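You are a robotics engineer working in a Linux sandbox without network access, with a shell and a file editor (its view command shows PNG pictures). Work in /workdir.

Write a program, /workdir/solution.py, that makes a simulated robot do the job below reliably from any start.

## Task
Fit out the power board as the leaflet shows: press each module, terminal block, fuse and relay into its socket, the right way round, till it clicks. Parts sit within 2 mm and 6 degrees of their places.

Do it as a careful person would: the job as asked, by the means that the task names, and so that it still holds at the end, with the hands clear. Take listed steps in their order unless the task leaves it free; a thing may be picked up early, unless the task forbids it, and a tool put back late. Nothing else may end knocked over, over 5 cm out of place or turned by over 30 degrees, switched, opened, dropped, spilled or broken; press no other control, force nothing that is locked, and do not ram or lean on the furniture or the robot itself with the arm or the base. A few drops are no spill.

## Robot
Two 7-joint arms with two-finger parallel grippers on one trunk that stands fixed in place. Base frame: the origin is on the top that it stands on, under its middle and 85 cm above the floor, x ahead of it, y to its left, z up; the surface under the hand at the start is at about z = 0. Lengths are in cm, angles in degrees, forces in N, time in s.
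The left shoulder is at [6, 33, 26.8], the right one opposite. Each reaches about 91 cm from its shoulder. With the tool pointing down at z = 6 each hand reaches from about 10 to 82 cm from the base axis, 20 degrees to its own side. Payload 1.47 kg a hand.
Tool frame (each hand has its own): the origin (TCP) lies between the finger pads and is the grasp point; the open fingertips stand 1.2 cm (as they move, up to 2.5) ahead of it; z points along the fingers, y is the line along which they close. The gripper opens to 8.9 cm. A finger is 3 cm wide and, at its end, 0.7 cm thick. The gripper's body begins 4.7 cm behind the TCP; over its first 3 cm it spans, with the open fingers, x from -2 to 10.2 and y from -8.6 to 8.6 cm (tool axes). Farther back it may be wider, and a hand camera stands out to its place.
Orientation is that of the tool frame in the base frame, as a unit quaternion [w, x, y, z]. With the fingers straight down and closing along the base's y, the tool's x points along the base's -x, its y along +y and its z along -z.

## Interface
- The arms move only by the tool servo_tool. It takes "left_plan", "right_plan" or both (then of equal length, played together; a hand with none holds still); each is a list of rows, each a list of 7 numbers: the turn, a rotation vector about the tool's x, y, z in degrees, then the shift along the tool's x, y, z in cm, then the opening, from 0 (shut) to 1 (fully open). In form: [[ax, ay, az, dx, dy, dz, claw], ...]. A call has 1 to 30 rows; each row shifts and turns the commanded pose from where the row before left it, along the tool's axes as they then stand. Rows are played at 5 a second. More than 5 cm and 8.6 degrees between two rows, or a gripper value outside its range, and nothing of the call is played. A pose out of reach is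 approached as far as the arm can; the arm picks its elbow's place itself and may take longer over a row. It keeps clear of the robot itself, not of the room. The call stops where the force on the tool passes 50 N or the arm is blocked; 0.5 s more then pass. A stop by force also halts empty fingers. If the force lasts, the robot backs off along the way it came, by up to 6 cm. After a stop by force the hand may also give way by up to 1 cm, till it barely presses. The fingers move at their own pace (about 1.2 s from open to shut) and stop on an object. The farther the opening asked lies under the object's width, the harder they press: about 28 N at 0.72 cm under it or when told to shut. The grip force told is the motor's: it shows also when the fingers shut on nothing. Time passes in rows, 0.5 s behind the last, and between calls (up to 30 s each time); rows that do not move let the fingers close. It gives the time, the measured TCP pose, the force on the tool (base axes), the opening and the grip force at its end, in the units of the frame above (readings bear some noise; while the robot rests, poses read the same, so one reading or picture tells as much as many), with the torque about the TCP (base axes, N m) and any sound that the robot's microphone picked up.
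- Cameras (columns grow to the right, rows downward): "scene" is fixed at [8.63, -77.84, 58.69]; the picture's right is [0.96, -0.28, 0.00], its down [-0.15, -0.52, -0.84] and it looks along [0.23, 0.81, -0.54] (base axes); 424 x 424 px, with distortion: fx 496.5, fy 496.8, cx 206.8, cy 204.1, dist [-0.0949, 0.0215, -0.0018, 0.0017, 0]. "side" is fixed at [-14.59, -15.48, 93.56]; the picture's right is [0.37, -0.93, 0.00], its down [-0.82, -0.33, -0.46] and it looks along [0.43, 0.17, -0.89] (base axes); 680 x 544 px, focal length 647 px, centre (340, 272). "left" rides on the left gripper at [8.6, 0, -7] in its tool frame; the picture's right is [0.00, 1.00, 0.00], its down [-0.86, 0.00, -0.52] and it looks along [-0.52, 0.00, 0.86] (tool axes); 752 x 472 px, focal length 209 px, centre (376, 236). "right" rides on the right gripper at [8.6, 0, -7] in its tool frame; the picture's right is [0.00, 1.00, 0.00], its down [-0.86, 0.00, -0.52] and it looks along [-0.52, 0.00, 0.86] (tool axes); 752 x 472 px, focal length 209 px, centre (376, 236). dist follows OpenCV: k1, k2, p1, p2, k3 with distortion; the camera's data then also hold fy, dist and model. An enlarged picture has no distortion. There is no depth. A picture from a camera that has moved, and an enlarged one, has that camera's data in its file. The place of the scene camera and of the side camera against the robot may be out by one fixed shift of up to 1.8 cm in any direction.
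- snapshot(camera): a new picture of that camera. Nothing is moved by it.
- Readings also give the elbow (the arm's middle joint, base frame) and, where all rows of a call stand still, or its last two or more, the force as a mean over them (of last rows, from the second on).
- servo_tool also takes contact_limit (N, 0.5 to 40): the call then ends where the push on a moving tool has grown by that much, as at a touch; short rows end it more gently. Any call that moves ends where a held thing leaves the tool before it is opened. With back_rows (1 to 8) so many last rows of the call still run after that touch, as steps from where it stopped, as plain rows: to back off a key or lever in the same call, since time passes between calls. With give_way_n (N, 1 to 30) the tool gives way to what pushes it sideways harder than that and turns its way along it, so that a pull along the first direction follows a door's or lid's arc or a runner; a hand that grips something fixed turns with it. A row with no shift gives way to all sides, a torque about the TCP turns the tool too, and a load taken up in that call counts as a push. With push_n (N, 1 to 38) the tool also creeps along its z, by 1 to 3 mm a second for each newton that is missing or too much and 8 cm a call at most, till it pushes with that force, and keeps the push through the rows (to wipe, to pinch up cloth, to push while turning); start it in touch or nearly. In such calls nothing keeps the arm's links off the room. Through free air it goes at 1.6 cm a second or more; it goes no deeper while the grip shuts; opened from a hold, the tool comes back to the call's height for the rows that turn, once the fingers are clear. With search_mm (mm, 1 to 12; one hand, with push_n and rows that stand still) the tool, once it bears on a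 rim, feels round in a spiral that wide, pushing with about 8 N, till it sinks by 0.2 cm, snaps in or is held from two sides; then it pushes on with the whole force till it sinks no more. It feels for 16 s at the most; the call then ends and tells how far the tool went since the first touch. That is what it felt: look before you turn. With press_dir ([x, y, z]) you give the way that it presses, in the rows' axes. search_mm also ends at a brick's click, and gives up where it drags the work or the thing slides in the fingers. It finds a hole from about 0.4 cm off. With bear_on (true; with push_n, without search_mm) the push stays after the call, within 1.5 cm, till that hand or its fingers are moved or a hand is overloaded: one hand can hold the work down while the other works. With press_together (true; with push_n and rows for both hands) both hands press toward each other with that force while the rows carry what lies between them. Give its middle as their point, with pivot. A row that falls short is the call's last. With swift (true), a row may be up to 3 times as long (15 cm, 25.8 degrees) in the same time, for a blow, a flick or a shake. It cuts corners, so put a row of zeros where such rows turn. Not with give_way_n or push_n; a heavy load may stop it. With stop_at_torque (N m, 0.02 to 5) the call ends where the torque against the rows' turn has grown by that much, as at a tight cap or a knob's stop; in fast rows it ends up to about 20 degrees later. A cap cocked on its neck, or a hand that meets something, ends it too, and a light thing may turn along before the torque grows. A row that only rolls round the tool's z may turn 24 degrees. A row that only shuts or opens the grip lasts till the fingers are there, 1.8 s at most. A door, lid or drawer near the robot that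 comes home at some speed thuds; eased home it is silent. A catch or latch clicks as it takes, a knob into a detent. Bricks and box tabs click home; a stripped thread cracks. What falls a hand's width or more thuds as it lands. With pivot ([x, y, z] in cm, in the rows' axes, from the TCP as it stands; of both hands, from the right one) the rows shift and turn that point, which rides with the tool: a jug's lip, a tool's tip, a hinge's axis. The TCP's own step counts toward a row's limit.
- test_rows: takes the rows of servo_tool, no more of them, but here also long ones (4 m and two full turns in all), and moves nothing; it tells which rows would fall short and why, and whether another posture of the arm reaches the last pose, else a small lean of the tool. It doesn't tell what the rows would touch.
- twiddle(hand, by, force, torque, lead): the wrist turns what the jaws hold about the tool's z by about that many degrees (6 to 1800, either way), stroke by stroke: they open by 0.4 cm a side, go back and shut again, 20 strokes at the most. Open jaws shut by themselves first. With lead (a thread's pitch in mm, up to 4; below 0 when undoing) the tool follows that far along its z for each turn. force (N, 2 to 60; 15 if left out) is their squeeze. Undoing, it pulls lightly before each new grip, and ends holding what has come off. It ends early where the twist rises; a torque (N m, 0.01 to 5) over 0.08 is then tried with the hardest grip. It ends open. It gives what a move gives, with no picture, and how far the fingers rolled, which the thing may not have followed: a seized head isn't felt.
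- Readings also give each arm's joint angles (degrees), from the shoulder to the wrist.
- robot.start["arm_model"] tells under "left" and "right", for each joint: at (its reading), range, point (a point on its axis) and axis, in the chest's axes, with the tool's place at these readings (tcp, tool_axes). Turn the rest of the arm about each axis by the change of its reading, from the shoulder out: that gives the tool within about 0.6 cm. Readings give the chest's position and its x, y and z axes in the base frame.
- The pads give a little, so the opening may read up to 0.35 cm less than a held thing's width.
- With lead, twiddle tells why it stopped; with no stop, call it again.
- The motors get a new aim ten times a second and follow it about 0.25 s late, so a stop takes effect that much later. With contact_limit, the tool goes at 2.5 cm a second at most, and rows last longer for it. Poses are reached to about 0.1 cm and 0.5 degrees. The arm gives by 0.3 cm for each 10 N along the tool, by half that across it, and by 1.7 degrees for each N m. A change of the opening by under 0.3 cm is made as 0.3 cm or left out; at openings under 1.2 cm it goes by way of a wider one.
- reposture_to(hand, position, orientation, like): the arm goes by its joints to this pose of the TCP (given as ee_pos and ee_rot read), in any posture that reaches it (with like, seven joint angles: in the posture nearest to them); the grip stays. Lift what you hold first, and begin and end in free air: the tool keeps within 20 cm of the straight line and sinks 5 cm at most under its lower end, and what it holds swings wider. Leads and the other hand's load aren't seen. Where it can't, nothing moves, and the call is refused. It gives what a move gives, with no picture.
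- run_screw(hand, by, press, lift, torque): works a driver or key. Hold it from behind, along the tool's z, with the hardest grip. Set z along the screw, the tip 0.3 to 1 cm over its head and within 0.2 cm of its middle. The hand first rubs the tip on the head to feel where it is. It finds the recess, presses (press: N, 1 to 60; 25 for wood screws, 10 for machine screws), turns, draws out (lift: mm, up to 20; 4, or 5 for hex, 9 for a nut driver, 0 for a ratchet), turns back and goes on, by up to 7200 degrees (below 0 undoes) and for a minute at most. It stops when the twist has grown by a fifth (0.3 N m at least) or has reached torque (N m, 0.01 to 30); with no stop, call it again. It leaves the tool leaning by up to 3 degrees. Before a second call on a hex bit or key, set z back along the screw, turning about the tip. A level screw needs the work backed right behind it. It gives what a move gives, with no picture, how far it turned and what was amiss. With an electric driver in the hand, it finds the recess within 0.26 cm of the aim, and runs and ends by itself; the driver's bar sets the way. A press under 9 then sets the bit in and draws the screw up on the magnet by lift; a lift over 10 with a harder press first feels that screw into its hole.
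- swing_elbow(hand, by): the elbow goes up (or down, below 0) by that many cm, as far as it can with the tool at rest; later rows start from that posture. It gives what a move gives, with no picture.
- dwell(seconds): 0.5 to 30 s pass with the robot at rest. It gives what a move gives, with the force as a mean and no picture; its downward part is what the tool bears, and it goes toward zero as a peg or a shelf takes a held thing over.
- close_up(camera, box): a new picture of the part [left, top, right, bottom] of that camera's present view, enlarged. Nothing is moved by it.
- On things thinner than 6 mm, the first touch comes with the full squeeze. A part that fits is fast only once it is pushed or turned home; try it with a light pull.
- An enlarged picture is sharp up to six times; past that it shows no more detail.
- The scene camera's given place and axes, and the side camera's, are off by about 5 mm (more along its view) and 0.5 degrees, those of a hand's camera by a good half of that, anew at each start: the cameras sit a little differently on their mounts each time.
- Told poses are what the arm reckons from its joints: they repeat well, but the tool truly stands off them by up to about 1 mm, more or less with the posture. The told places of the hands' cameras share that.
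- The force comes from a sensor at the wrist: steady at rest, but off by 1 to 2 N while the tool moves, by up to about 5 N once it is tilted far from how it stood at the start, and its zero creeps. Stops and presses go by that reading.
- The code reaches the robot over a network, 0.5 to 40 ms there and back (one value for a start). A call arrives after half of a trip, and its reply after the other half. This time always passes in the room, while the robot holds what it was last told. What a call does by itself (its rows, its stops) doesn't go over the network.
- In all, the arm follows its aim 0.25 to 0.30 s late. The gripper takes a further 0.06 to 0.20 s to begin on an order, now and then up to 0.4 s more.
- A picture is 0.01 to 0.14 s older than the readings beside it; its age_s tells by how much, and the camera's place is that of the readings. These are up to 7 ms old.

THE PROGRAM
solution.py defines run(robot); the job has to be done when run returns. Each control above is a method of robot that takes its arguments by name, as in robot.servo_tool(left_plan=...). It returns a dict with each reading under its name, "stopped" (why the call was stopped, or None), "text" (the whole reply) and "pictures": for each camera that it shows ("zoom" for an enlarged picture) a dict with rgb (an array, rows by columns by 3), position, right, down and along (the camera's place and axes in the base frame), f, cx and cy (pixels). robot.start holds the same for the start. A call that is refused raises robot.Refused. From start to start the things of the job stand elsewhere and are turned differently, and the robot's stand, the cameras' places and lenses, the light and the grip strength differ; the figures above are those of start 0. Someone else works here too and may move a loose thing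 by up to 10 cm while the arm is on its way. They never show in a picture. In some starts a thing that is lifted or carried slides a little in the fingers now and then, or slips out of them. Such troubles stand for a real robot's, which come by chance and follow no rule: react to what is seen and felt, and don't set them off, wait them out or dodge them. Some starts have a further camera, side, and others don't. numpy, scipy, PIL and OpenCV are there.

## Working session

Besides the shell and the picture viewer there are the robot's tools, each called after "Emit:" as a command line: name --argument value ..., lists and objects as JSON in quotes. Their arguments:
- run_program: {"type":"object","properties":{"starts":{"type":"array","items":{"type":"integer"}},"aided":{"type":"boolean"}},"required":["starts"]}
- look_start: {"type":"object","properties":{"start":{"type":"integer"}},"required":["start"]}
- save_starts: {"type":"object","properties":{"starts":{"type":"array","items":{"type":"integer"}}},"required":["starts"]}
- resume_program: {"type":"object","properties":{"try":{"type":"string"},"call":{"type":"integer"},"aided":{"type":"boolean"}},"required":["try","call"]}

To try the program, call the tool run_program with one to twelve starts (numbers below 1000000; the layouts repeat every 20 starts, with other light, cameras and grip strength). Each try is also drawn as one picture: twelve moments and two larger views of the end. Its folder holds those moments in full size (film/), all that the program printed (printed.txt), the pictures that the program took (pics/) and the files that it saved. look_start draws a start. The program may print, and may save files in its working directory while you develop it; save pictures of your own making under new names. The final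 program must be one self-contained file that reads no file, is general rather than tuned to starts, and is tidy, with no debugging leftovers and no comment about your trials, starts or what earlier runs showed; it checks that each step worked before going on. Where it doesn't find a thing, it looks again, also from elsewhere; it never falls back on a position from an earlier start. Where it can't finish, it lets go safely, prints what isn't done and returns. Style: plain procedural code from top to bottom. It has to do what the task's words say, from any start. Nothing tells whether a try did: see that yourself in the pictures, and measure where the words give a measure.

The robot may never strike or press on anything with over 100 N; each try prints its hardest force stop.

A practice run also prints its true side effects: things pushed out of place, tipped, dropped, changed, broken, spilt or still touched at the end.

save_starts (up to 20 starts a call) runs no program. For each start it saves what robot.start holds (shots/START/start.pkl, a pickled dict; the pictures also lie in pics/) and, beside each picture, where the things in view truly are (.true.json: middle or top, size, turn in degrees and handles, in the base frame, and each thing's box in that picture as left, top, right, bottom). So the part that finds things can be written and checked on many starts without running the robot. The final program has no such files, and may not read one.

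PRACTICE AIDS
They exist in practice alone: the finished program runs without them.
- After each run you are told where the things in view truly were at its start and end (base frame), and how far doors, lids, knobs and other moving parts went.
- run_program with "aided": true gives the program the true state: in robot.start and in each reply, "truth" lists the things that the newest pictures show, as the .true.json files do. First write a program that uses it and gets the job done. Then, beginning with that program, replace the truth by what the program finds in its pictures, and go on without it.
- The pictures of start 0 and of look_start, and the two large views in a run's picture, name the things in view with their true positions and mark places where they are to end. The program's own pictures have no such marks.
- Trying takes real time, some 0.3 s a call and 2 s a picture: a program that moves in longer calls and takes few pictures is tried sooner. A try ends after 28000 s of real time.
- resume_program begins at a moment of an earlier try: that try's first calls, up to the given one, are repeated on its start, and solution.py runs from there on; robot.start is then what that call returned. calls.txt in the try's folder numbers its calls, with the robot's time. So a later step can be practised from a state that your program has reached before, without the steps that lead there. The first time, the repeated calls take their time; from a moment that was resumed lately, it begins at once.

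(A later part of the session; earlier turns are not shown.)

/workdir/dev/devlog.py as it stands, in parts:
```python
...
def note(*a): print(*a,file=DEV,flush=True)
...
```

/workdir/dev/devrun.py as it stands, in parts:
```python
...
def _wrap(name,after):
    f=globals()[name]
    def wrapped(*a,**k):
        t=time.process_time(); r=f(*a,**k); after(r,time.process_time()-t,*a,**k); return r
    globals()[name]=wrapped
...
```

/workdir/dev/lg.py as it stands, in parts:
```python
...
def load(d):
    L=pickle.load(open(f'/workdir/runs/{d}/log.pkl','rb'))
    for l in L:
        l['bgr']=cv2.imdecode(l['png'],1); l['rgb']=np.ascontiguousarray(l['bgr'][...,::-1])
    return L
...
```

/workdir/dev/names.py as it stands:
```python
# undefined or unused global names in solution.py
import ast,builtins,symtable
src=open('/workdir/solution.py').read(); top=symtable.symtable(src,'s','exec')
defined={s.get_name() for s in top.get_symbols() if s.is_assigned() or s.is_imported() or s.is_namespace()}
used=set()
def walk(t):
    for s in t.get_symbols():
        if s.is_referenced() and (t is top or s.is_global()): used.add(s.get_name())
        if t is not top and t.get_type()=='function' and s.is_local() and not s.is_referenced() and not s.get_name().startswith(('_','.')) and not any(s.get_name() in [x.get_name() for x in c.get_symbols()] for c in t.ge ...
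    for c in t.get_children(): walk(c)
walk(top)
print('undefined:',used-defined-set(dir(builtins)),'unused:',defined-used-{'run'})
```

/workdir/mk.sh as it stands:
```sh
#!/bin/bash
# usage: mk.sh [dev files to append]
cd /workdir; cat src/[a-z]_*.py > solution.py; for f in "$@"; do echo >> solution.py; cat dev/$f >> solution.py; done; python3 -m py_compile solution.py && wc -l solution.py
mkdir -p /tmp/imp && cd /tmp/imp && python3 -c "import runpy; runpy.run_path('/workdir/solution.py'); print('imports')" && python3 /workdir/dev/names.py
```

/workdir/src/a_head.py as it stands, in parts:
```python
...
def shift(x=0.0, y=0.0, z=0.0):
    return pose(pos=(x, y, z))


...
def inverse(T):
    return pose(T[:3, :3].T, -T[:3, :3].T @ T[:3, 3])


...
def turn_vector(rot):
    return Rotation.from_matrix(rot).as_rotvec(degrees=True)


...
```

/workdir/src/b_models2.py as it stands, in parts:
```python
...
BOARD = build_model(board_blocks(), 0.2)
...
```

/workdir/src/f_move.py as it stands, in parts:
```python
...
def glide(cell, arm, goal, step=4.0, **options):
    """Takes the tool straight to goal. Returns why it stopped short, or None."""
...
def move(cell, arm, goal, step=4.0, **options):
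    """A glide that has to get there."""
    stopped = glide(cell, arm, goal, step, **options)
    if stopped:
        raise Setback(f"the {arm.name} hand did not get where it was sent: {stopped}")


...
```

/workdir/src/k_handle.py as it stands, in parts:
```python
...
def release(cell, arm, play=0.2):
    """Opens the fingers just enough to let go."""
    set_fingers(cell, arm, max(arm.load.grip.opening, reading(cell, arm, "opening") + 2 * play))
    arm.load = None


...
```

```bash
cd /workdir && cat dev/devrun.py && cat dev/devlog.py && cat dev/x_resume.py && cp -r src bak/src_034pre
```

```text
import traceback
def _wrap(name,after):
    f=globals()[name]
    def wrapped(*a,**k):
        t=time.process_time(); r=f(*a,**k); after(r,time.process_time()-t,*a,**k); return r
    globals()[name]=wrapped
def _plan(label):
    def after(r,dt,cell,*a):
        if r is None: note('PLAN',label,'none','%.1fs'%dt)
        elif hasattr(r,'grip'): note('PLAN',label,r.arm.name,gs(r.grip),'cost %.1f'%r.cost,getattr(r,'way',''),'%.1fs'%dt,*(('\n     taking',gs(r.taking),'meet',r.meeting.pose[:3,3],'%.1f'%r.meeting.cost) if r.taking else ()))
        else: note('PLAN',label,r.arm.name,r.start[:3,3],r.way,'%.1fs'%dt)
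    return after
for _n in('plan_direct','plan_handover','plan_pinch','plan_drag'): _wrap(_n,_plan(_n))
_wrap('standing_in_socket',lambda r,dt,*a: note('   STANDING',None if r is None else (r[:3,3],turn_vector(r[:3,:3]))))
_wrap('board_nearby',lambda r,dt,cell,arm,part: note('   board_nearby v',len(LOG)-1,carry(r,part.seat[:3,3])-carry(cell.board,part.seat[:3,3]),turn_vector(r[:3,:3]@cell.board[:3,:3].T)))
_wrap('right_way_round',lambda r,dt,*a: r or note('   WRONG WAY'))
_wrap('try_socket',lambda r,dt,cell,arm,kind,seat,aside: note('   TRY aside',aside,'clicked',r,'height %.2f'%(inverse(seat)@held(cell,arm))[2,3],'home z %.2f'%(seat@inverse(arm.load.in_hand))[2,3]))
_wrap('calibrate',lambda r,dt,cell: note('BOARD',cell.board[:3,3],turn_vector(cell.board[:3,:3])))
_wrap('find_route',lambda r,dt,cell,arm,*a: (r is None or len(r)>1 or dt>1) and note('   route',arm.name,r and len(r),'%.1fs'%dt))
_fit=fit_part
def fit_part(cell,part):
    TAG[0]=part.kind.name; note('=====',part.kind.name,'t',cell.now['t'],'call',cell.robot.n); r=_fit(cell,part); note('===== RESULT',part.kind.name,part.fitted); save_log(); return r
_Setback=Setback
class Setback(_Setback):
    def __init__(s,m): super().__init__(m); note('SETBACK',who(2),m)
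_run=run
def run(robot):
    try: _run(robot)
    except Exception: note(traceback.format_exc()); print(traceback.format_exc()[-1200:])
    finally: save_log(); print('t',CELL[0].now['t'],'calls',CELL[0].robot.n)
import pickle,time,sys
np.set_printoptions(precision=2,suppress=True,linewidth=200)
LOG=[]; TAG=['']; DEV=open('dev.txt','w'); CELL=[None]
def note(*a): print(*a,file=DEV,flush=True)
def who(n=2,depth=3):
    out=[];f=sys._getframe(n)
    while f and len(out)<depth:
        if f.f_code.co_name not in('call','glide','move','look','_look','bench_view','view_of','wrapped','<genexpr>','<lambda>'): out.append(f.f_code.co_name)
        f=f.f_back
    return '<'.join(out)
class Spy:
    def __init__(s,real): s.real=real; s.start=real.start; s.Refused=real.Refused; s.n=0; s.last=None
    def __getattr__(s,name):
        def call(**k):
            s.n+=1
            try: r=getattr(s.real,name)(**k)
            except s.real.Refused as e: note('#',s.n,who(),name,'REFUSED',str(e)[:200],k.get('like')); raise
            s.last=r
            if name in('servo_tool','reposture_to'):
                h=k.get('hand') or ('left' if 'left_plan' in k else 'right'); opts={a:b for a,b in k.items() if 'plan' not in a and a not in('hand','position','orientation','like')}
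                extra=' | '.join(l for l in r['text'].split('\n') if not l.startswith(('t:','left_','right_','chest')) and l.strip() and 'joints allow' not in l and 'stops so far' not in l and 'head pan' not in l)
                note(f"#{s.n} t{r['t']:.1f} {who()} {h[0]}",opts or '',np.array(r[h+'_ee_pos']),*(('q',np.round(r[h+'_joint angles']).astype(int)) if name[0]=='r' else ('F',np.array(r[h+'_wrist_force']),'w',r[h+'_opening'],'g',r[h+'_gripper_force'])),extra[:400],'STOP '+r['stopped'] if r['stopped'] and r['stopped'] not in extra else '')
            return r
        return call
_set_up=set_up
def set_up(robot):
    CELL[0]=_set_up(Spy(robot)); return CELL[0]
_look=look
def look(cell,arm,target,half):
    v=_look(cell,arm,target,half); r=cell.robot.last; p=r['pictures']['zoom']
    v.number=len(LOG)
    LOG.append(dict(tag=TAG[0],caller=who(1),call=cell.robot.n,hand=arm.name,t=cell.now['t'],png=cv2.imencode('.png',p['rgb'][...,::-1])[1],tool=v.tool,eye=v.eye,f=v.f,centre=v.centre,white=arm.white.copy(),opening=arm.opening,target=np.array(target),
        truth=r.get('truth'),mount=arm.mount.copy(),zero=arm.zero.copy(),board=cell.board,other=(tool(cell,arm.other),arm.other.opening,reading(cell,arm.other,'joint angles')),joints=reading(cell,arm,'joint angles'),fits=[],load=arm.load and (arm.load.kind.name,arm.load.in_hand.copy())))
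    return v
_track=track
def track(cell,kind,views,T,spread,axes=np.eye(3)):
    R,s=_track(cell,kind,views,T,spread,axes); A=views[-1].tool[:3,:3]
    note('   track',who(1,2),'v',[v.number for v in views],'sup %.2f'%s,'d(tool)',(carry(R,kind.middle)-carry(T,kind.middle))@A,turn_vector(R[:3,:3]@T[:3,:3].T)@A)
    for v in views: LOG[v.number]['fits'].append((kind.name,R,T))
    return R,s
_pose_in=pose_in
def pose_in(cell,kind,views,target,radius):
    r=_pose_in(cell,kind,views,target,radius)
    if len(views)>1 or r.score>2: note('   pose_in',kind.name,[v.number for v in views],middle_of(r),'tilt %.0f score %.1f merit %.2f lead %.1f'%(np.degrees(np.arccos(r.pose[2,2])),r.score,r.merit,r.lead))
    for v in views: LOG[v.number]['fits'].append((kind.name,r.pose,None))
    return r
def save_log(): pickle.dump(LOG,open('log.pkl','wb'))
def gs(g): return f"ax{abs(g.pose[:3,1]).argmax()} w{g.width:.2f}/{g.opening:.1f} f{g.firmness:.2f} tip {carry(g.pose,(0,0,fingertip(g.width)))} z {g.pose[:3,2]}"

_recover=recover
def recover(cell):
    e=sys.exc_info()[1]
    if e is not None and not isinstance(e,_Setback): note('EXC',traceback.format_exc()); print(traceback.format_exc()[-600:])
    _recover(cell)
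# dev only: resume in the middle of a job; sockets that already hold a part are taken from the truth
class Started:
    def __init__(s,real):
        s.real=real; s.Refused=real.Refused; first=pickle.load(open('/workdir/shots/0/start.pkl','rb'))
        pics={c:real.snapshot(camera=c)['pictures'][c] for c in('left','right')}; r=real.dwell(seconds=1.0)
        s.start={**r,'pictures':pics,'arm_model':first['arm_model'],'chest position':first['chest position']}
    def __getattr__(s,n): return getattr(s.real,n)
_calibrate=calibrate
def calibrate(cell):
    for p in cell.parts[:DONE]: p.fitted=True
    _calibrate(cell)
_run2=run
def run(robot):
    _run2(Started(robot))
_fit2=fit_part
def fit_part(cell,part):
    if [p is part for p in cell.parts].index(True)<UPTO: _fit2(cell,part)
```

```bash
cd /workdir && cat src/f_move.py
```

```text
# ---------------------------------------- moving

NOMINAL_MOUNT = shift(8.6, 0, -7.03) @ turn(y=-31.165) @ turn(z=90)
REST = np.array([10, -42, -42, 129, -27, 87, 0.0])
TRAVEL_GAP = 1.5
OUT_OF_REACH = "out of reach"
LIGHT_PRESS, TRIAL_PRESS, HARDEST_PRESS = 4, 18, 32
CLICKS = ("snap", "click")


class Setback(Exception):
    """A step did not work out; the part is looked for and tried again."""


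def reading(cell, arm, name):
    return np.array(cell.now[f"{arm.name}_{name}"], float)


def reckoned(cell, arm):
    """The tool's pose as the arm reckons it."""
    w, x, y, z = reading(cell, arm, "ee_rot")
    return pose(Rotation.from_quat([x, y, z, w]).as_matrix(), reading(cell, arm, "ee_pos"))


def tool(cell, arm):
    """Where the tool truly stands."""
    return true_tool(arm, reckoned(cell, arm), reading(cell, arm, "joint angles"), arm.zero)


def aim(cell, arm):
    """Where the tool was last sent."""
    return tool(cell, arm) @ inverse(reckoned(cell, arm)) @ arm.aim


def told_tool(picture):
    """The tool's pose that goes with the place told for a hand camera."""
    axes = Rotation.from_matrix(np.array([picture["right"], picture["down"], picture["along"]]).T).as_matrix()
    return pose(axes, picture["position"]) @ inverse(NOMINAL_MOUNT)


def note_loss(cell, arm):
    """Forgets a load that has left the hand, as the last reply or the fingers' opening tells. Returns that news."""
    shut_on_nothing = reading(cell, arm, "opening") < arm.asked + 0.12
    if arm.load and (shut_on_nothing or "left the tool" in (cell.now["stopped"] or "")):
        kind, arm.load = arm.load.kind, None
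        return f"the {kind.name} has left the fingers"
    return None


def glide(cell, arm, goal, step=4.0, **options):
    """Takes the tool straight to goal. Returns why it stopped short, or None."""
    start, goal = arm.aim, reckoned(cell, arm) @ inverse(tool(cell, arm)) @ goal
    way, twist = goal[:3, 3] - start[:3, 3], turn_vector(start[:3, :3].T @ goal[:3, :3])
    count = int(np.clip(np.ceil(max(np.linalg.norm(way) / step, np.linalg.norm(twist) / 8)), 1, 30))
    rows = [[*twist / count, *way / count @ (start @ turn(*twist * k / count))[:3, :3], arm.asked / WIDEST]
            for k in range(count)]
    cell.now = cell.robot.servo_tool(**{arm.name + "_plan": np.array(rows).tolist()}, **options)
    stopped = cell.now["stopped"] or (OUT_OF_REACH if OUT_OF_REACH in cell.now["text"] else None)
    arm.aim = reckoned(cell, arm) if stopped else goal
    if stopped and "on the row's line" in stopped:
        share = np.clip((arm.aim[:3, 3] - start[:3, 3]) @ way / (way @ way + 1e-9), 0, 1)
        arm.aim = shift(*way * share) @ start @ turn(*twist * share)
    if apart(arm.aim, reckoned(cell, arm))[0] > 0.3 and np.linalg.norm(reading(cell, arm, "wrist_force")) < 3:
        arm.aim = reckoned(cell, arm)
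    return note_loss(cell, arm) or stopped


def move(cell, arm, goal, step=4.0, **options):
    """A glide that has to get there."""
    stopped = glide(cell, arm, goal, step, **options)
    if stopped:
        raise Setback(f"the {arm.name} hand did not get where it was sent: {stopped}")


def set_fingers(cell, arm, opening):
    """Opens or shuts the fingers and returns the width at which they came to rest."""
    arm.asked = float(np.clip(opening, 0, WIDEST))
    cell.now = cell.robot.servo_tool(**{arm.name + "_plan": [[0, 0, 0, 0, 0, 0, arm.asked / WIDEST]]})
    arm.opening = max(float(reading(cell, arm, "opening")), 0.0)
    return arm.opening


def press(cell, arm, force, unloaded, lowest):
    """Pushes down step by step, giving way to the sides, up to a force or down to the height lowest.

    Returns whether it clicked. It leaves off where the tool strays sideways, as on a part that tips over.
    """
    start = tool(cell, arm)[:3, 3]
    for _ in range(20):
        felt, place = reading(cell, arm, "wrist_force") - unloaded, tool(cell, arm)[:3, 3]
        if felt[2] > force or place[2] < lowest or np.linalg.norm((place - start)[:2]) > 0.3:
            return False
        sideways, down = np.clip(0.02 * felt[:2], -0.12, 0.12), np.clip(0.035 * (force - felt[2]), 0.06, 0.15)
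        stopped = glide(cell, arm, shift(*sideways, -down) @ aim(cell, arm))
        clicked = any(sound in cell.now["text"].partition("heard:")[2] for sound in CLICKS)
        if clicked or stopped:
            return clicked
    return False


def settle(cell, seconds=0.5):
    cell.now = cell.robot.dwell(seconds=seconds)


def fixed_solids(cell):
    """The bench and the parts that are already fitted."""
    fitted = [placed(cell.board @ part.seat, part.kind.solids) for part in cell.parts if part.fitted]
    return np.concatenate([cell.bench] + fitted)


def load_balls(arm):
    """A ball around what the hand holds, in the tool's frame."""
    if arm.load is None:
        return np.zeros((1, 4))
    return np.array([[*carry(arm.load.in_hand, arm.load.kind.middle), arm.load.kind.radius]])


def surroundings(cell, arm, with_other=True):
    """The solids that a travelling arm has to stay clear of."""
    solids = [fixed_solids(cell), cell.stand, solids_of([block(150, 150, (-9, LOOSE_PARTS_HEIGHT))])]
    if with_other:
        solids.append(arm_solids(arm.other, reading(cell, arm.other, "joint angles"), arm.other.opening))
        solids.append(as_solids(moved(tool(cell, arm.other), load_balls(arm.other))))
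    return np.concatenate(solids)


def travel_balls(arm):
    """The hand and its load as balls in the tool's frame."""
    return np.concatenate([hand_shape(round(arm.opening, 1)).coarse, load_balls(arm)])


def awkwardness(arm, postures):
    """Counts against an elbow that is low, folded or stretched, a wrist turned over and joints near their ends."""
    elbow_height = link_frames(arm, postures)[1][2][:, 2] - arm.shoulder[2]
    spare = np.minimum(postures - JOINT_LOW, JOINT_HIGH - postures)
    return (0.25 * np.maximum(0, 24 - elbow_height) + 0.15 * np.maximum(0, 22 - spare).sum(1)
            + 0.04 * np.maximum(0, abs(postures[:, [0, 2, 4]]) - 85).sum(1)
            + 0.2 * np.maximum(0, 60 - postures[:, 3])
            + np.maximum(0, postures[:, 3] - 138) * np.where(postures[:, 5] < 20, 0.5, 0.2))


def effort(arm, postures, near):
    """What it costs to come to each posture from the posture near."""
    change = abs(postures - near) * [1, 1, 1, 1, 1, 1, 0.5]
    return awkwardness(arm, postures) + 0.012 * change.sum(1) + 0.015 * change.max(1, initial=0)


def free_postures(arm, T, solids, near):
    """The postures for T that keep the arm clear, the best first, and what each costs when coming from near."""
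    postures = postures_for(arm, T)
    if len(postures):
        clearance = arm_gaps(arm, postures, solids)
        postures, clearance = postures[clearance > TRAVEL_GAP], clearance[clearance > TRAVEL_GAP]
    if not len(postures):
        return np.zeros((0, 7)), np.zeros(0)
    cost = effort(arm, postures, near) + 0.6 * (4 - clearance)
    return postures[cost.argsort()], np.sort(cost)


def way_gap(arm, start, end, solids, ceiling=np.inf):
    """The least clearance while the joints go straight from start to end; none if the tool rises over the ceiling."""
    postures = np.linspace(start, end, int(abs(end - start).sum() / 12) + 3)
    axes, origins = link_frames(arm, postures)
    if origins[6][:, 2].max() > ceiling:
        return -1.0
    balls = travel_balls(arm)
    centres = origins[6][:, None] + balls[:, :3] @ axes[6].transpose(0, 2, 1)
    swept = np.concatenate([centres, np.broadcast_to(balls[:, 3:], centres.shape[:2] + (1,))], -1)
    return min(gaps(swept, solids).min(), arm_gaps(arm, postures, solids).min())


def find_route(cell, arm, start, end, solids):
    """Postures that lead from start to end through free air, or None. A held part is kept low."""
    needed = min(TRAVEL_GAP, way_gap(arm, start, start, solids), way_gap(arm, end, end, solids)) - 0.3
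    first, last = tool_at(arm, start)[:3, 3], tool_at(arm, end)[:3, 3]
    ceiling = max(first[2], last[2]) + (5 if arm.load else 25)
    if way_gap(arm, start, end, solids, ceiling) > needed:
        return [end]
    branches = [[start]], [[end]]
    for attempt in range(400):
        share, scatter = cell.random.uniform(0.1, 0.9), min(3 + attempt / 4, 35)
        via = np.clip(start + share * (end - start) + cell.random.normal(0, scatter, 7), JOINT_LOW + 8, JOINT_HIGH - 8)
        place = first + share * (last - first) + cell.random.normal([0, 0, 2], 2 + scatter / 4)
        on_the_line = postures_for(arm, pose(tool_at(arm, via)[:3, :3], place))
        if attempt % 4 < 3 and len(on_the_line):
            via = on_the_line[abs(on_the_line - via).sum(1).argmin()]
        if way_gap(arm, via, via, solids) < 2.5:
            continue
        links = []
        for grown in branches:
            nearest = grown[:1] + sorted(grown[1:], key=lambda branch: abs(branch[-1] - via).sum())[:2]
            links.append(next((branch for branch in nearest
                               if way_gap(arm, branch[-1], via, solids, ceiling + attempt / 8) > needed), None))
        if all(links):
            return links[0][1:] + [via] + links[1][::-1]
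        for grown, link in zip(branches, links):
            if link:
                grown.append(link + [via])
    return None


def legs(arm, start, end):
    """Postures along the straight way of the joints, so close together that the robot takes no other way."""
    postures = np.linspace(start, end, 13)
    path = link_frames(arm, postures)[1][6]
    strays = np.linalg.norm(path - np.linspace(path[0], path[-1], 13), axis=1).max() > 12
    if strays or path[:, 2].min() < path[[0, -1], 2].min() - 3 or abs(end - start).max() > 150:
        return legs(arm, start, postures[6]) + legs(arm, postures[6], end)
    return [end]


def swing(cell, arm, posture, halvings=4):
    """One leg of a journey, in halves where the robot will not do it in one go. Returns whether it got there."""
    T = tool_at(arm, posture)
    x, y, z, w = Rotation.from_matrix(T[:3, :3]).as_quat().tolist()
    try:
        cell.now = cell.robot.reposture_to(hand=arm.name, position=T[:3, 3].tolist(),
                                           orientation=[w, x, y, z], like=posture.tolist())
    except cell.robot.Refused:
        if not halvings:
            return arm.load is not None and not glide(cell, arm, tool_at(arm, posture + arm.zero))
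        halfway = (reading(cell, arm, "joint angles") + posture) / 2
        return swing(cell, arm, halfway, halvings - 1) and swing(cell, arm, posture, halvings - 1)
    arm.aim = reckoned(cell, arm) if cell.now["stopped"] else T
    stopped = note_loss(cell, arm) or cell.now["stopped"]
    if stopped:
        raise Setback(f"the {arm.name} arm was stopped on its way: {stopped}")
    return True


def travel(cell, arm, posture, solids):
    """Takes the arm to a posture through free air. Returns whether it got there."""
    route = find_route(cell, arm, reading(cell, arm, "joint angles"), posture, solids)
    return route is not None and all(swing(cell, arm, leg) for via in route
                                     for leg in legs(arm, reading(cell, arm, "joint angles"), via))


def visit(cell, arm, poses, near=None, worst=40.0, gap=0.3):
    """Travels to the handiest of the poses, and returns whether it got there.

    The hand has to be clear by gap there, and the posture no more awkward than worst.
    """
    solids, options, tried = surroundings(cell, arm), [], []
    near = reading(cell, arm, "joint angles") if near is None else near
    for T in poses:
        if gaps(moved(T, travel_balls(arm)), solids).min() > gap:
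            postures, costs = free_postures(arm, T, solids, near)
            handy = awkwardness(arm, postures) < worst
            options += zip(costs[handy], postures[handy])
    for _, posture in sorted(options, key=lambda option: option[0]):
        if len(tried) < 5 and all(abs(posture - earlier).max() > 25 for earlier in tried):
            tried.append(posture)
            if travel(cell, arm, posture - arm.zero, solids):
                return True
    return False


def parked(cell, arm):
    return abs(reading(cell, arm, "joint angles") - REST).max() < 4


def park(cell, arm):
    """Takes a hand out of the way, up and to its own side."""
    if not parked(cell, arm) and not any(travel(cell, arm, REST, surroundings(cell, arm)) for _ in range(3)):
        raise Setback(f"the {arm.name} arm finds no way to its resting place")


# ---------------------------------------- looking

def look(cell, arm, target, half):
    """A picture by the hand's camera that shows at least half cm to each side of target."""
    wide = cell.robot.start["pictures"][arm.name]
    size = np.array(wide["rgb"].shape[1::-1], float)
    lens = Record(eye=tool(cell, arm) @ arm.mount, f=wide["f"], centre=size / 2)
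    pixel, depth = project(lens, np.asarray(target, float))
    reach = size / 2 / np.clip(size[1] / 2 * depth / (wide["f"] * half), 1.0, 6.0)
    pixel = np.clip(pixel, reach, size - reach)
    box = [*map(float, pixel - reach), *map(float, pixel + reach)]
    picture = cell.robot.close_up(camera=arm.name, box=box)["pictures"]["zoom"]
    joints = reading(cell, arm, "joint angles")
    T = true_tool(arm, shift(*-arm.eye_bias) @ told_tool(picture), joints, arm.zero)
    image = cv2.GaussianBlur(picture["rgb"].astype(np.float32), (0, 0), 0.8) / arm.white.astype(np.float32)
    return Record(image=image, tool=T, joints=joints, eye=T @ arm.mount, f=picture["f"],
                  centre=np.array([picture["cx"], picture["cy"]]) - 0.5,
                  blockers=[(hand_shape(round(arm.opening, 1)).model, T)], shadowless=False)


def viewing_poses(arm, target, bearing, slant, distance):
    """Tool poses from which the camera sees target past the fingers, toward bearing at a slant from the vertical."""
    sight = (turn(z=bearing) @ turn(y=-slant))[:3, :3] @ [0, 0, -1]
    poses = []
    for yaw in range(0, 360, 30):
        upright = turn(z=yaw) @ DOWN
        x, _, z = upright[:3, :3].T @ sight
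        axes = (upright @ turn(y=arctan(x, z) - np.clip(arctan(x, z), -26, 6)))[:3, :3]
        poses.append(pose(axes, target - distance * sight - axes @ arm.mount[:3, 3]))
    return poses
```

```bash
cd /workdir && cat src/k_handle.py src/g_board.py
```

```text
# ---------------------------------------- picking up, putting down and passing from hand to hand

def held(cell, arm):
    """The pose of what the hand holds."""
    return tool(cell, arm) @ arm.load.in_hand


def view_of(cell, arm, kind, T, covers=(), shadowless=False):
    """A close picture of the part at T, taken at rest."""
    settle(cell)
    view = bench_view(cell, arm, carry(T, kind.middle), kind.radius + 1.0)
    view.blockers += covers
    view.shadowless = shadowless
    return view


def close_in(cell, arm, kind, T, grip, covers=()):
    """Looks at the part from two distances and lines the open fingers up just short of it. Returns its pose."""
    views = []
    short = fingertip(grip.width) - carry(inverse(grip.pose), kind.corners)[:, 2].min() + 0.5
    for last in (False, True):
        views.append(view_of(cell, arm, kind, T, covers, bool(covers)))
        T, merit = track(cell, kind, views, T, [(0.2, 0.2, 0.2, 0, 0, 0)])
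        if merit < 0.15:
            raise Setback(f"the {kind.name} is no longer where it was")
        move(cell, arm, T @ grip.pose @ shift(z=-short - 0.4 * (not last)), 1.5, contact_limit=6)
    return T


def slide_over(cell, arm, kind, T, grip):
    """Slides the open fingers over the part. A grip that reaches down to the bench goes by touch."""
    goal = T @ grip.pose
    tips = carry(goal, [(x, y * grip.opening / 2, fingertip(grip.width)) for x in (-1.6, 1.6) for y in (-1, 1)])
    height = (tips[:, 2] - ground(cell, tips)).min()
    by_touch = height < 0.6 and tips[:, 2].min() < carry(T, kind.corners)[:, 2].min() + 0.12
    stopped = glide(cell, arm, goal @ shift(z=by_touch * (min(height, 0) - 0.25)), 0.3, contact_limit=3)
    if by_touch and not stopped:
        glide(cell, arm, goal @ shift(z=max(height, 0) + 0.25), 0.05, contact_limit=2)
    if carry(inverse(goal), tool(cell, arm)[:3, 3])[2] < min(height, 0) - 0.3:
        raise Setback(f"the fingers met something on their way to the {kind.name}")


def between_pads(in_hand, grip):
    """The part's pose in the hand once the pads have squared and centred it."""
    off = in_hand @ grip.pose
    return shift(off[0, 3], 0, off[2, 3]) @ turn(y=turn_vector(off[:3, :3])[1]) @ inverse(grip.pose)


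def grasp(cell, arm, kind, T, grip):
    """Shuts the fingers on a part and checks by their opening that they have it squarely."""
    slide_over(cell, arm, kind, T, grip)
    width = set_fingers(cell, arm, grip.width - 0.75 if grip.width > 1.2 and grip.firmness < 0.6 else 0)
    if abs(width - grip.width) > 0.25:
        set_fingers(cell, arm, grip.opening)
        raise Setback(f"the {kind.name} did not come squarely between the fingers")
    arm.load = Record(kind=kind, grip=grip, in_hand=between_pads(inverse(tool(cell, arm)) @ T, grip))


def pinch(cell, arm, kind, T, grip):
    """Closes the fingers bit by bit on a part that may turn between them."""
    slide_over(cell, arm, kind, T, grip)
    for under in (0.4, 0.8, 1.2):
        if set_fingers(cell, arm, grip.width - under) > 0.3 and reading(cell, arm, "gripper_force") > 10:
            arm.load = Record(kind=kind, grip=grip, in_hand=inverse(tool(cell, arm)) @ T)
            return
    set_fingers(cell, arm, grip.opening)
    raise Setback(f"the {kind.name} did not stay between the fingers")


def seen_in_hand(cell, kind, view, T):
    """Where a picture shows a part that was held at T, and how well.

    If it slides between the pads, it is likeliest to go down. A shift along the line of sight alone does not show.
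    """
    down_the_pads = (view.tool @ turn(y=arctan(-view.tool[2, 0], -view.tool[2, 2])))[:3, :3]
    slides = [(0.02, 0.01, 0.4, 0, 1, 0), (0.15, 0.03, 0.3, 0.4, 6, 0.4)]
    seen, merit = track(cell, kind, [view], T, slides, down_the_pads)
    sight, slide = unit(carry(T, kind.middle) - view.eye[:3, 3]), carry(seen, kind.middle) - carry(T, kind.middle)
    if np.linalg.norm(np.cross(slide, sight)) < 0.3 * np.linalg.norm(slide):
        seen = shift(*-(slide @ sight) * sight) @ seen
    return seen, merit


def check_hold(cell, arm):
    """Looks how the part sits in the hand, in case it has slid."""
    load = arm.load
    if abs(reading(cell, arm, "opening") - load.grip.width) > 0.25:
        raise Setback(f"the {load.kind.name} is no longer squarely between the fingers")
    view = view_of(cell, arm, load.kind, held(cell, arm), shadowless=True)
    seen, merit = seen_in_hand(cell, load.kind, view, view.tool @ load.in_hand)
    if merit < 0.02:
        raise Setback(f"the {load.kind.name} has shifted in the fingers")
    load.in_hand = inverse(view.tool) @ seen
    return view


def approach(cell, arm, T, opening, posture):
    """Brings the hand onto its line of approach to T. Each time it sets out for a place, that gets less favoured."""
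    park(cell, arm.other)
    set_fingers(cell, arm, opening)
    cell.failed.append((arm, T))
    if not visit(cell, arm, [backed_off(T)], posture):
        raise Setback(f"the {arm.name} arm finds no way to the part")


def way_from_under(cell, thing):
    """How a part that is tucked under the board's edge has to be drawn out before it can come up; else zero."""
    corners, edge = carry(inverse(cell.board) @ thing.pose, thing.kind.corners), np.array([6.0, 9.3])
    under = corners[(corners[:, 2] < 0.1) & (abs(corners[:, :2]) < edge).all(1), :2]
    if corners[:, 2].min() > -0.5 or not len(under):
        return np.zeros(3)
    depth = (edge - abs(under)).max(0)
    return cell.board[:3, depth.argmin()] * np.sign(under[0, depth.argmin()]) * (depth.min() + 0.4)


def pick_up(cell, thing, pickup, take=grasp):
    """Goes to a loose part, takes it and lifts it clear of the bench."""
    arm, grip = pickup.arm, pickup.grip
    approach(cell, arm, thing.pose @ grip.pose, grip.opening, pickup.posture)
    cell.loose = [other for other in cell.loose if other is not thing]
    take(cell, arm, thing.kind, close_in(cell, arm, thing.kind, thing.pose, grip), grip)
    if way_from_under(cell, thing).any():
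        move(cell, arm, shift(*way_from_under(cell, thing)) @ aim(cell, arm), 0.2, contact_limit=6)
    lifted = shift(z=1.2) @ aim(cell, arm)
    stopped = glide(cell, arm, lifted, 0.6)
    if stopped not in (None, OUT_OF_REACH):
        raise Setback(f"the {thing.kind.name} did not come up: {stopped}")
    move(cell, arm, shift(z=-1.2) @ backed_off(lifted), 2.5)


def drag(cell, thing, plan):
    """Presses the shut fingertips lightly on a part and slides it along the bench, as far as it goes easily."""
    arm, kind = plan.arm, thing.kind
    approach(cell, arm, thing.pose @ plan.grip.pose, 0, plan.posture)
    view = view_of(cell, arm, kind, thing.pose, board_covers(cell))
    T, merit = track(cell, kind, [view], thing.pose, [(0.2, 0.2, 0.02, 0, 0, 0)])
    if merit < 0.1:
        raise Setback(f"the {kind.name} is no longer where it was")
    start = T @ plan.grip.pose
    if not glide(cell, arm, shift(z=0.3) @ start @ shift(z=-0.4), 1.5, contact_limit=4):
        unloaded, steps = reading(cell, arm, "wrist_force"), round(np.linalg.norm(plan.way) / 0.3)
        glide(cell, arm, shift(z=-0.5) @ start, 0.08, contact_limit=2)
        for _ in range(steps):
            press(cell, arm, LIGHT_PRESS, unloaded, start[2, 3] - 1.2)
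            glide(cell, arm, shift(*plan.way / steps) @ aim(cell, arm), 0.15)
            if np.linalg.norm((reading(cell, arm, "wrist_force") - unloaded)[:2]) > 1.5 * LIGHT_PRESS:
                break
        thing.pose = shift(*(tool(cell, arm) - start)[:2, 3]) @ T
    move(cell, arm, backed_off(shift(z=0.5) @ tool(cell, arm)), 1.5, contact_limit=10)


def release(cell, arm, play=0.2):
    """Opens the fingers just enough to let go."""
    set_fingers(cell, arm, max(arm.load.grip.opening, reading(cell, arm, "opening") + 2 * play))
    arm.load = None


def open_and_leave(cell, arm, distance, play=0.2):
    """Lets go and draws the hand straight back."""
    release(cell, arm, play)
    goal = aim(cell, arm) @ shift(z=-distance)
    stopped = glide(cell, arm, goal, 1.0, contact_limit=10)
    if stopped and apart(goal, tool(cell, arm))[0] > distance / 3:
        raise Setback(f"the {arm.name} hand does not get clear of the part: {stopped}")


def set_down_here(cell, arm):
    """Lowers what the hand holds till it touches, and lets go."""
    kind = arm.load.kind
    corners = carry(held(cell, arm), kind.corners)
    drop = (corners[:, 2] - ground(cell, corners)).min()
    if not glide(cell, arm, shift(z=0.8 - drop) @ aim(cell, arm), 1.5, contact_limit=4):
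        glide(cell, arm, shift(z=-1.4) @ aim(cell, arm), 0.08, contact_limit=2)
    cell.loose.append(Record(kind=kind, pose=held(cell, arm), score=9))
    open_and_leave(cell, arm, 8, 0.6)


def put_down(cell, arm, keep_from=()):
    """Sets what the hand holds down in the open, well away from the places keep_from."""
    load, T = arm.load, tool(cell, arm)
    axes = pose(T[:3, :3]) if T[2, 2] < -0.7 else DOWN
    park(cell, arm.other)
    for place in free_spots(cell, T[:3, 3]):
        if any(np.linalg.norm(place - other) <= 12 for other in keep_from):
            continue
        poses = []
        for yaw in range(0, 360, 30):
            lying = turn(z=yaw) @ axes @ load.in_hand
            lowest = min(carry(lying, load.kind.corners)[:, 2].min(),
                         moved(turn(z=yaw) @ axes, hand_shape(round(arm.opening, 1)).tips)[:, 2].min())
            goal = shift(*place - carry(lying, load.kind.middle) * [1, 1, 0] - [0, 0, lowest]) @ turn(z=yaw) @ axes
            if cost_at(cell, arm, goal, arm.opening, solids_around(cell, None))[0] < 8:
                poses.append(shift(z=7.5) @ goal)
        if visit(cell, arm, poses):
            return set_down_here(cell, arm)
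    raise Setback(f"the {arm.name} hand finds no place to put the {load.kind.name} down")


def right_way_round(kind, view, T):
    """Whether a view of the part's top agrees with T better than with T turned about its upright."""
    lens = evidence_about(view, carry(T, kind.middle))
    fits = [fit_pose(kind.model, T @ turn(z=yaw), [view], (0.05, 0.05, 0.05, 1, 1, 1), (0.06, 0.03))[0]
            for yaw in (0, 90, 180, 270)]
    scores = [exact_score(kind, lens, fit)[0] for fit in fits]
    return kind.either_way or scores[0] > max(scores) - 0.3


def meet(cell, giver, taking, meeting):
    """Brings the part to the meeting place, or to another if need be, and the other hand to where it sees it."""
    load = giver.load
    for _ in range(4):
        if (meeting and visit(cell, giver, [meeting.pose @ inverse(load.in_hand)], meeting.postures[0])
                and visit(cell, giver.other, [held(cell, giver) @ taking.pose @ shift(z=-7)], meeting.postures[1])):
            return
        meeting = plan_meeting(cell, giver, Record(pose=inverse(load.in_hand), opening=load.grip.opening), taking)
    raise Setback("the hands find no way to meet")


def hand_over(cell, giver, plan):
    """The other hand takes the part with the grip that it is put in with."""
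    taker, kind, taking = giver.other, giver.load.kind, plan.taking
    check_hold(cell, giver)
    set_fingers(cell, taker, taking.opening)
    meet(cell, giver, taking, plan.meeting)
    first = check_hold(cell, giver)
    covers = [(hand_shape(round(giver.opening, 1)).model, tool(cell, giver))]
    second = view_of(cell, taker, kind, held(cell, giver), covers, True)
    seen, _ = track(cell, kind, [second], held(cell, giver), [(0.15, 0.15, 0.15, 0, 0, 0)])
    as_it_seemed = right_way_round(kind, second, seen)
    between_arms = shift(*(seen - held(cell, giver))[:3, 3])
    second.eye = inverse(between_arms) @ second.eye
    squared, _ = fit_pose(kind.model, held(cell, giver), [first, second],
                          (0.03, 0.03, 0.03, 2, 2, 2), (0.08, 0.05, 0.03, 0.015))
    grasp(cell, taker, kind, close_in(cell, taker, kind, between_arms @ squared, taking, covers), taking)
    open_and_leave(cell, giver, 7)
    check_hold(cell, taker)
    travel(cell, giver, REST, surroundings(cell, giver))
    if not as_it_seemed:
        raise Setback(f"the {kind.name} is not the way round that it seemed")


# ---------------------------------------- finding the board, and how each camera sits on its hand

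def chroma(image):
    """Colour without brightness."""
    level = image.mean(-1, keepdims=True)
    return (image - level) / (level + 6)


def top_view(view, height, corner, size, scale):
    """The picture laid onto a level plane (rows along x, columns along y), and where it shows that plane."""
    xs, ys = np.meshgrid(*(corner[k] + np.arange(int(size[k] * scale)) / scale for k in (0, 1)), indexing="ij")
    points = np.stack([xs, ys, np.full(xs.shape, height)], -1)
    coarse = points[::4, ::4]
    unseen = hidden(view, coarse.reshape(-1, 3)).reshape(coarse.shape[:2]).astype(np.uint8)
    unseen = cv2.resize(cv2.dilate(unseen, np.ones((3, 3))), xs.shape[::-1], interpolation=cv2.INTER_NEAREST)
    return sample(view.image, project(view, points)[0]), unseen == 0


def fitted_covers(cell, board):
    """The fitted parts as things that can hide the board."""
    return [(part.kind.model, board @ part.seat) for part in cell.parts if part.fitted]


def board_in(cell, view):
    """The board's pose in a picture from above and how well the picture confirms it."""
    corner, scale, reach = np.array([-5.0, -60.0]), 3, 42
    image, seen = top_view(view, -TABLE, corner, (75, 120), scale)
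    green = np.where(seen, np.clip(chroma(image) @ [-0.5, 1, -0.5], 0, 0.2) - 0.1, 0).astype(np.float32)
    steps = np.arange(-reach, reach + 1) / scale
    above = np.array(list(itertools.product(steps, steps, [5.0])))
    box = first_hit(BOARD, above, np.broadcast_to([0, 0, -1.0], above.shape))[0].reshape(len(steps), -1)
    rim = (box < 0) & (cv2.dilate((box >= 0).astype(np.uint8), np.ones((11, 11))) > 0)
    pattern = ((box == 0).astype(np.float32) - rim - 0.5 * (box > 0)).astype(np.float32)
    yaws = np.arange(0, 360, 5.0)
    turned = [cv2.warpAffine(pattern, cv2.getRotationMatrix2D((reach, reach), yaw, 1), pattern.shape) for yaw in yaws]
    likeness = np.array([cv2.filter2D(green, -1, one, borderType=cv2.BORDER_CONSTANT) for one in turned])
    fits = []
    for _ in range(3):
        k, row, column = np.unravel_index(likeness.argmax(), likeness.shape)
        likeness[:, max(row - 30, 0):row + 30, max(column - 30, 0):column + 30] = -np.inf
        guess = shift(*corner + np.array([row, column]) / scale, -TABLE) @ turn(z=yaws[k])
        for T in (guess, guess @ turn(z=180)):
            covered = Record(**{**vars(view), "blockers": view.blockers + fitted_covers(cell, T)})
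            fits.append(fit_pose(BOARD, T, [covered], (1, 1, 0.6, 0.3, 0.3, 4), (0.8, 0.5, 0.3, 0.2, 0.1)))
    return max(fits, key=lambda fit: fit[1])


def set_white(arm, view):
    """Takes the camera's colour cast from the bright part of a picture of the bench."""
    colours = view.image[::4, ::4].reshape(-1, 3)
    level = colours.mean(1)
    bright = (level > np.percentile(level, 45)) & (colours.max(1) < 245)
    cast = np.median(colours[bright] / level[bright, None], axis=0)
    arm.white = arm.white * cast
    view.image /= cast


def board_covers(cell):
    """The board and all that is fitted to it, as things that can hide a part."""
    return [(BOARD, cell.board)] + fitted_covers(cell, cell.board)


def place_board(cell, board, site):
    """Notes where the board is. The site is where it stood at first, and with it all else on the bench."""
    cell.board, cell.site, cell.bench, cell.board_lost = board, site, bench_solids(site, board), False


def find_board(cell):
    """Looks for the board from above, at the start or when it may have been moved."""
    arm = cell.arms[0]
    park(cell, arm.other)
    for x, y in ((28, -6), (28, 8), (26, -20), (34, 0), (20, -8)):
        if visit(cell, arm, [shift(x, y, 28) @ DOWN]):
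            settle(cell)
            view = look(cell, arm, (x, y, 0), 24)
            set_white(arm, view)
            board, support = board_in(cell, view)
            if support > 0.42 and cell.site is None:
                return place_board(cell, board, board)
            if support > 0.42:
                view = look(cell, arm, board[:3, 3], 11)
                level = shift(*board[:2, 3], cell.site[2, 3]) @ turn(z=arctan(board[1, 0], board[0, 0]))
                view.blockers += fitted_covers(cell, level)
                board, _ = fit_pose(BOARD, level, [view], (0.5, 0.5, 0, 0, 0, 2), (0.5, 0.3, 0.2, 0.1, 0.05))
                return place_board(cell, board, cell.site)
    if cell.board_lost:
        raise Setback("the power board is not to be seen")


def board_about(view, guess):
    """The board's pose in a picture by a camera that may sit a good way off its told place, and the support for it."""
    fits = []
    for x, y in sorted(itertools.product((0, 1.1, -1.1, 2.2, -2.2), repeat=2), key=np.linalg.norm):
        fits.append(fit_pose(BOARD, shift(x, y) @ guess, [view], (1, 1, 1, 2, 2, 2),
                             (0.8, 0.6, 0.5, 0.4, 0.3, 0.2, 0.12, 0.06, 0.03)))
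        if fits[-1][1] > 0.55:
            break
    return max(fits, key=lambda fit: fit[1])


def board_sightings(cell, arm):
    """Views of the board from several sides and in unlike postures, each with the board's pose as it shows there."""
    park(cell, arm.other)
    middle, sightings = cell.board[:3, 3], []
    for yaw, sideways, forward, elbow in ((0, 0, 0, 0), (0, 0, 32, 0), (0, 28, -18, -40), (90, 0, 30, 40),
                                          (90, 0, -25, 0), (180, 0, -28, 40), (180, 25, 10, -60)):
        near = reading(cell, arm, "joint angles") + elbow * np.array([1, 0, -1, 0, 0, 0, 0])
        for share, aside in ((1, 0), (1, 35), (0.6, 0), (0.6, 35)):
            axes = turn(z=arm.side * (yaw + aside)) @ DOWN
            axes = axes @ turn(x=arm.side * sideways * share) @ turn(y=forward * share)
            poses = [shift(*middle) @ axes @ shift(*-arm.mount[:3, 3] - [-4, 0, back]) for back in (22, 25)]
            if visit(cell, arm, poses, near, worst=8, gap=1.0):
                settle(cell)
                if not sightings:
                    set_white(arm, look(cell, arm, middle, 20))
                view = look(cell, arm, middle, 8)
                board, support = board_about(view, cell.board)
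                sightings += [(view, board)] if support > 0.42 else []
                break
    if len(sightings) < 3:
        raise Setback(f"the {arm.name} camera does not get a clear look at the board")
    return sightings


def calibrate(cell):
    """Learns where the board is, how each camera sits on its hand and how far each joint is off its reading."""
    sightings = [board_sightings(cell, arm) for arm in cell.arms]
    level = shift(*cell.board[:3, 3]) @ turn(z=arctan(cell.board[1, 0], cell.board[0, 0]))
    corners = np.array(list(itertools.product((-5, 5), (-7, 7), (0,))))

    def unpack(x):
        board = shift(*x[:3]) @ level @ turn(z=x[3])
        return board, [(NOMINAL_MOUNT @ shift(*y[:3]) @ turn(*y[3:6]), y[6:]) for y in x[4:].reshape(2, 13)]

    def misses(x):
        board, settings = unpack(x)
        found = [x / ([2, 2, 2, 4] + ([0.4] * 6 + [0.15] * 7) * 2)]
        for arm, (mount, zero), seen in zip(cell.arms, settings, sightings):
            for view, shown in seen:
                lens = Record(eye=true_tool(arm, view.tool, view.joints, zero) @ mount, f=view.f, centre=view.centre)
                pixels, depth = project(lens, carry(board, corners))
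                off = pixels - project(view, carry(shown, corners))[0]
                found.append((off * depth[:, None] / view.f / 0.025).ravel())
        return np.concatenate(found)

    board, settings = unpack(least_squares(misses, np.zeros(30), loss="soft_l1", f_scale=2.0).x)
    place_board(cell, board, board)
    for arm, (mount, zero) in zip(cell.arms, settings):
        arm.mount, arm.zero = mount, zero
```

```bash
cd /workdir && cat > dev/x_letgo.py <<'EOF'
# dev only: lets go of each part once, just over its socket, to exercise the look-and-press path
_try=try_socket
LET=set()
def try_socket(cell,arm,kind,seat,aside):
    key=(kind.name,tuple(np.round(seat[:2,3])))
    if key in LET: return _try(cell,arm,kind,seat,aside)
    LET.add(key)
    home=seat@inverse(arm.load.in_hand)
    high=(-0.15,0.15)[int(abs(cell.robot.start['left_ee_pos'][0])*100)%2]
    move(cell,arm,shift(z=kind.pins+0.3)@home,0.5,contact_limit=4)
    glide(cell,arm,shift(z=kind.pins+high)@home,0.1,contact_limit=3)
    note('   LETGO',kind.name,high)
    release(cell,arm)
    return False
_wrap('press_from_above',lambda r,dt,*a: note('   PRESSED FROM ABOVE',r))
_wrap('find_board',lambda r,dt,cell: note('   FOUND BOARD',cell.board[:3,3],turn_vector(cell.board[:3,:3])))
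EOF
./mk.sh devlog.py devrun.py x_letgo.py | grep -v "unused local"
```

```text
2457 solution.py
imports
undefined: set() unused: {'inner', 'fuse_blocks', 'edge_colour', 'terminal_blocks'}
```

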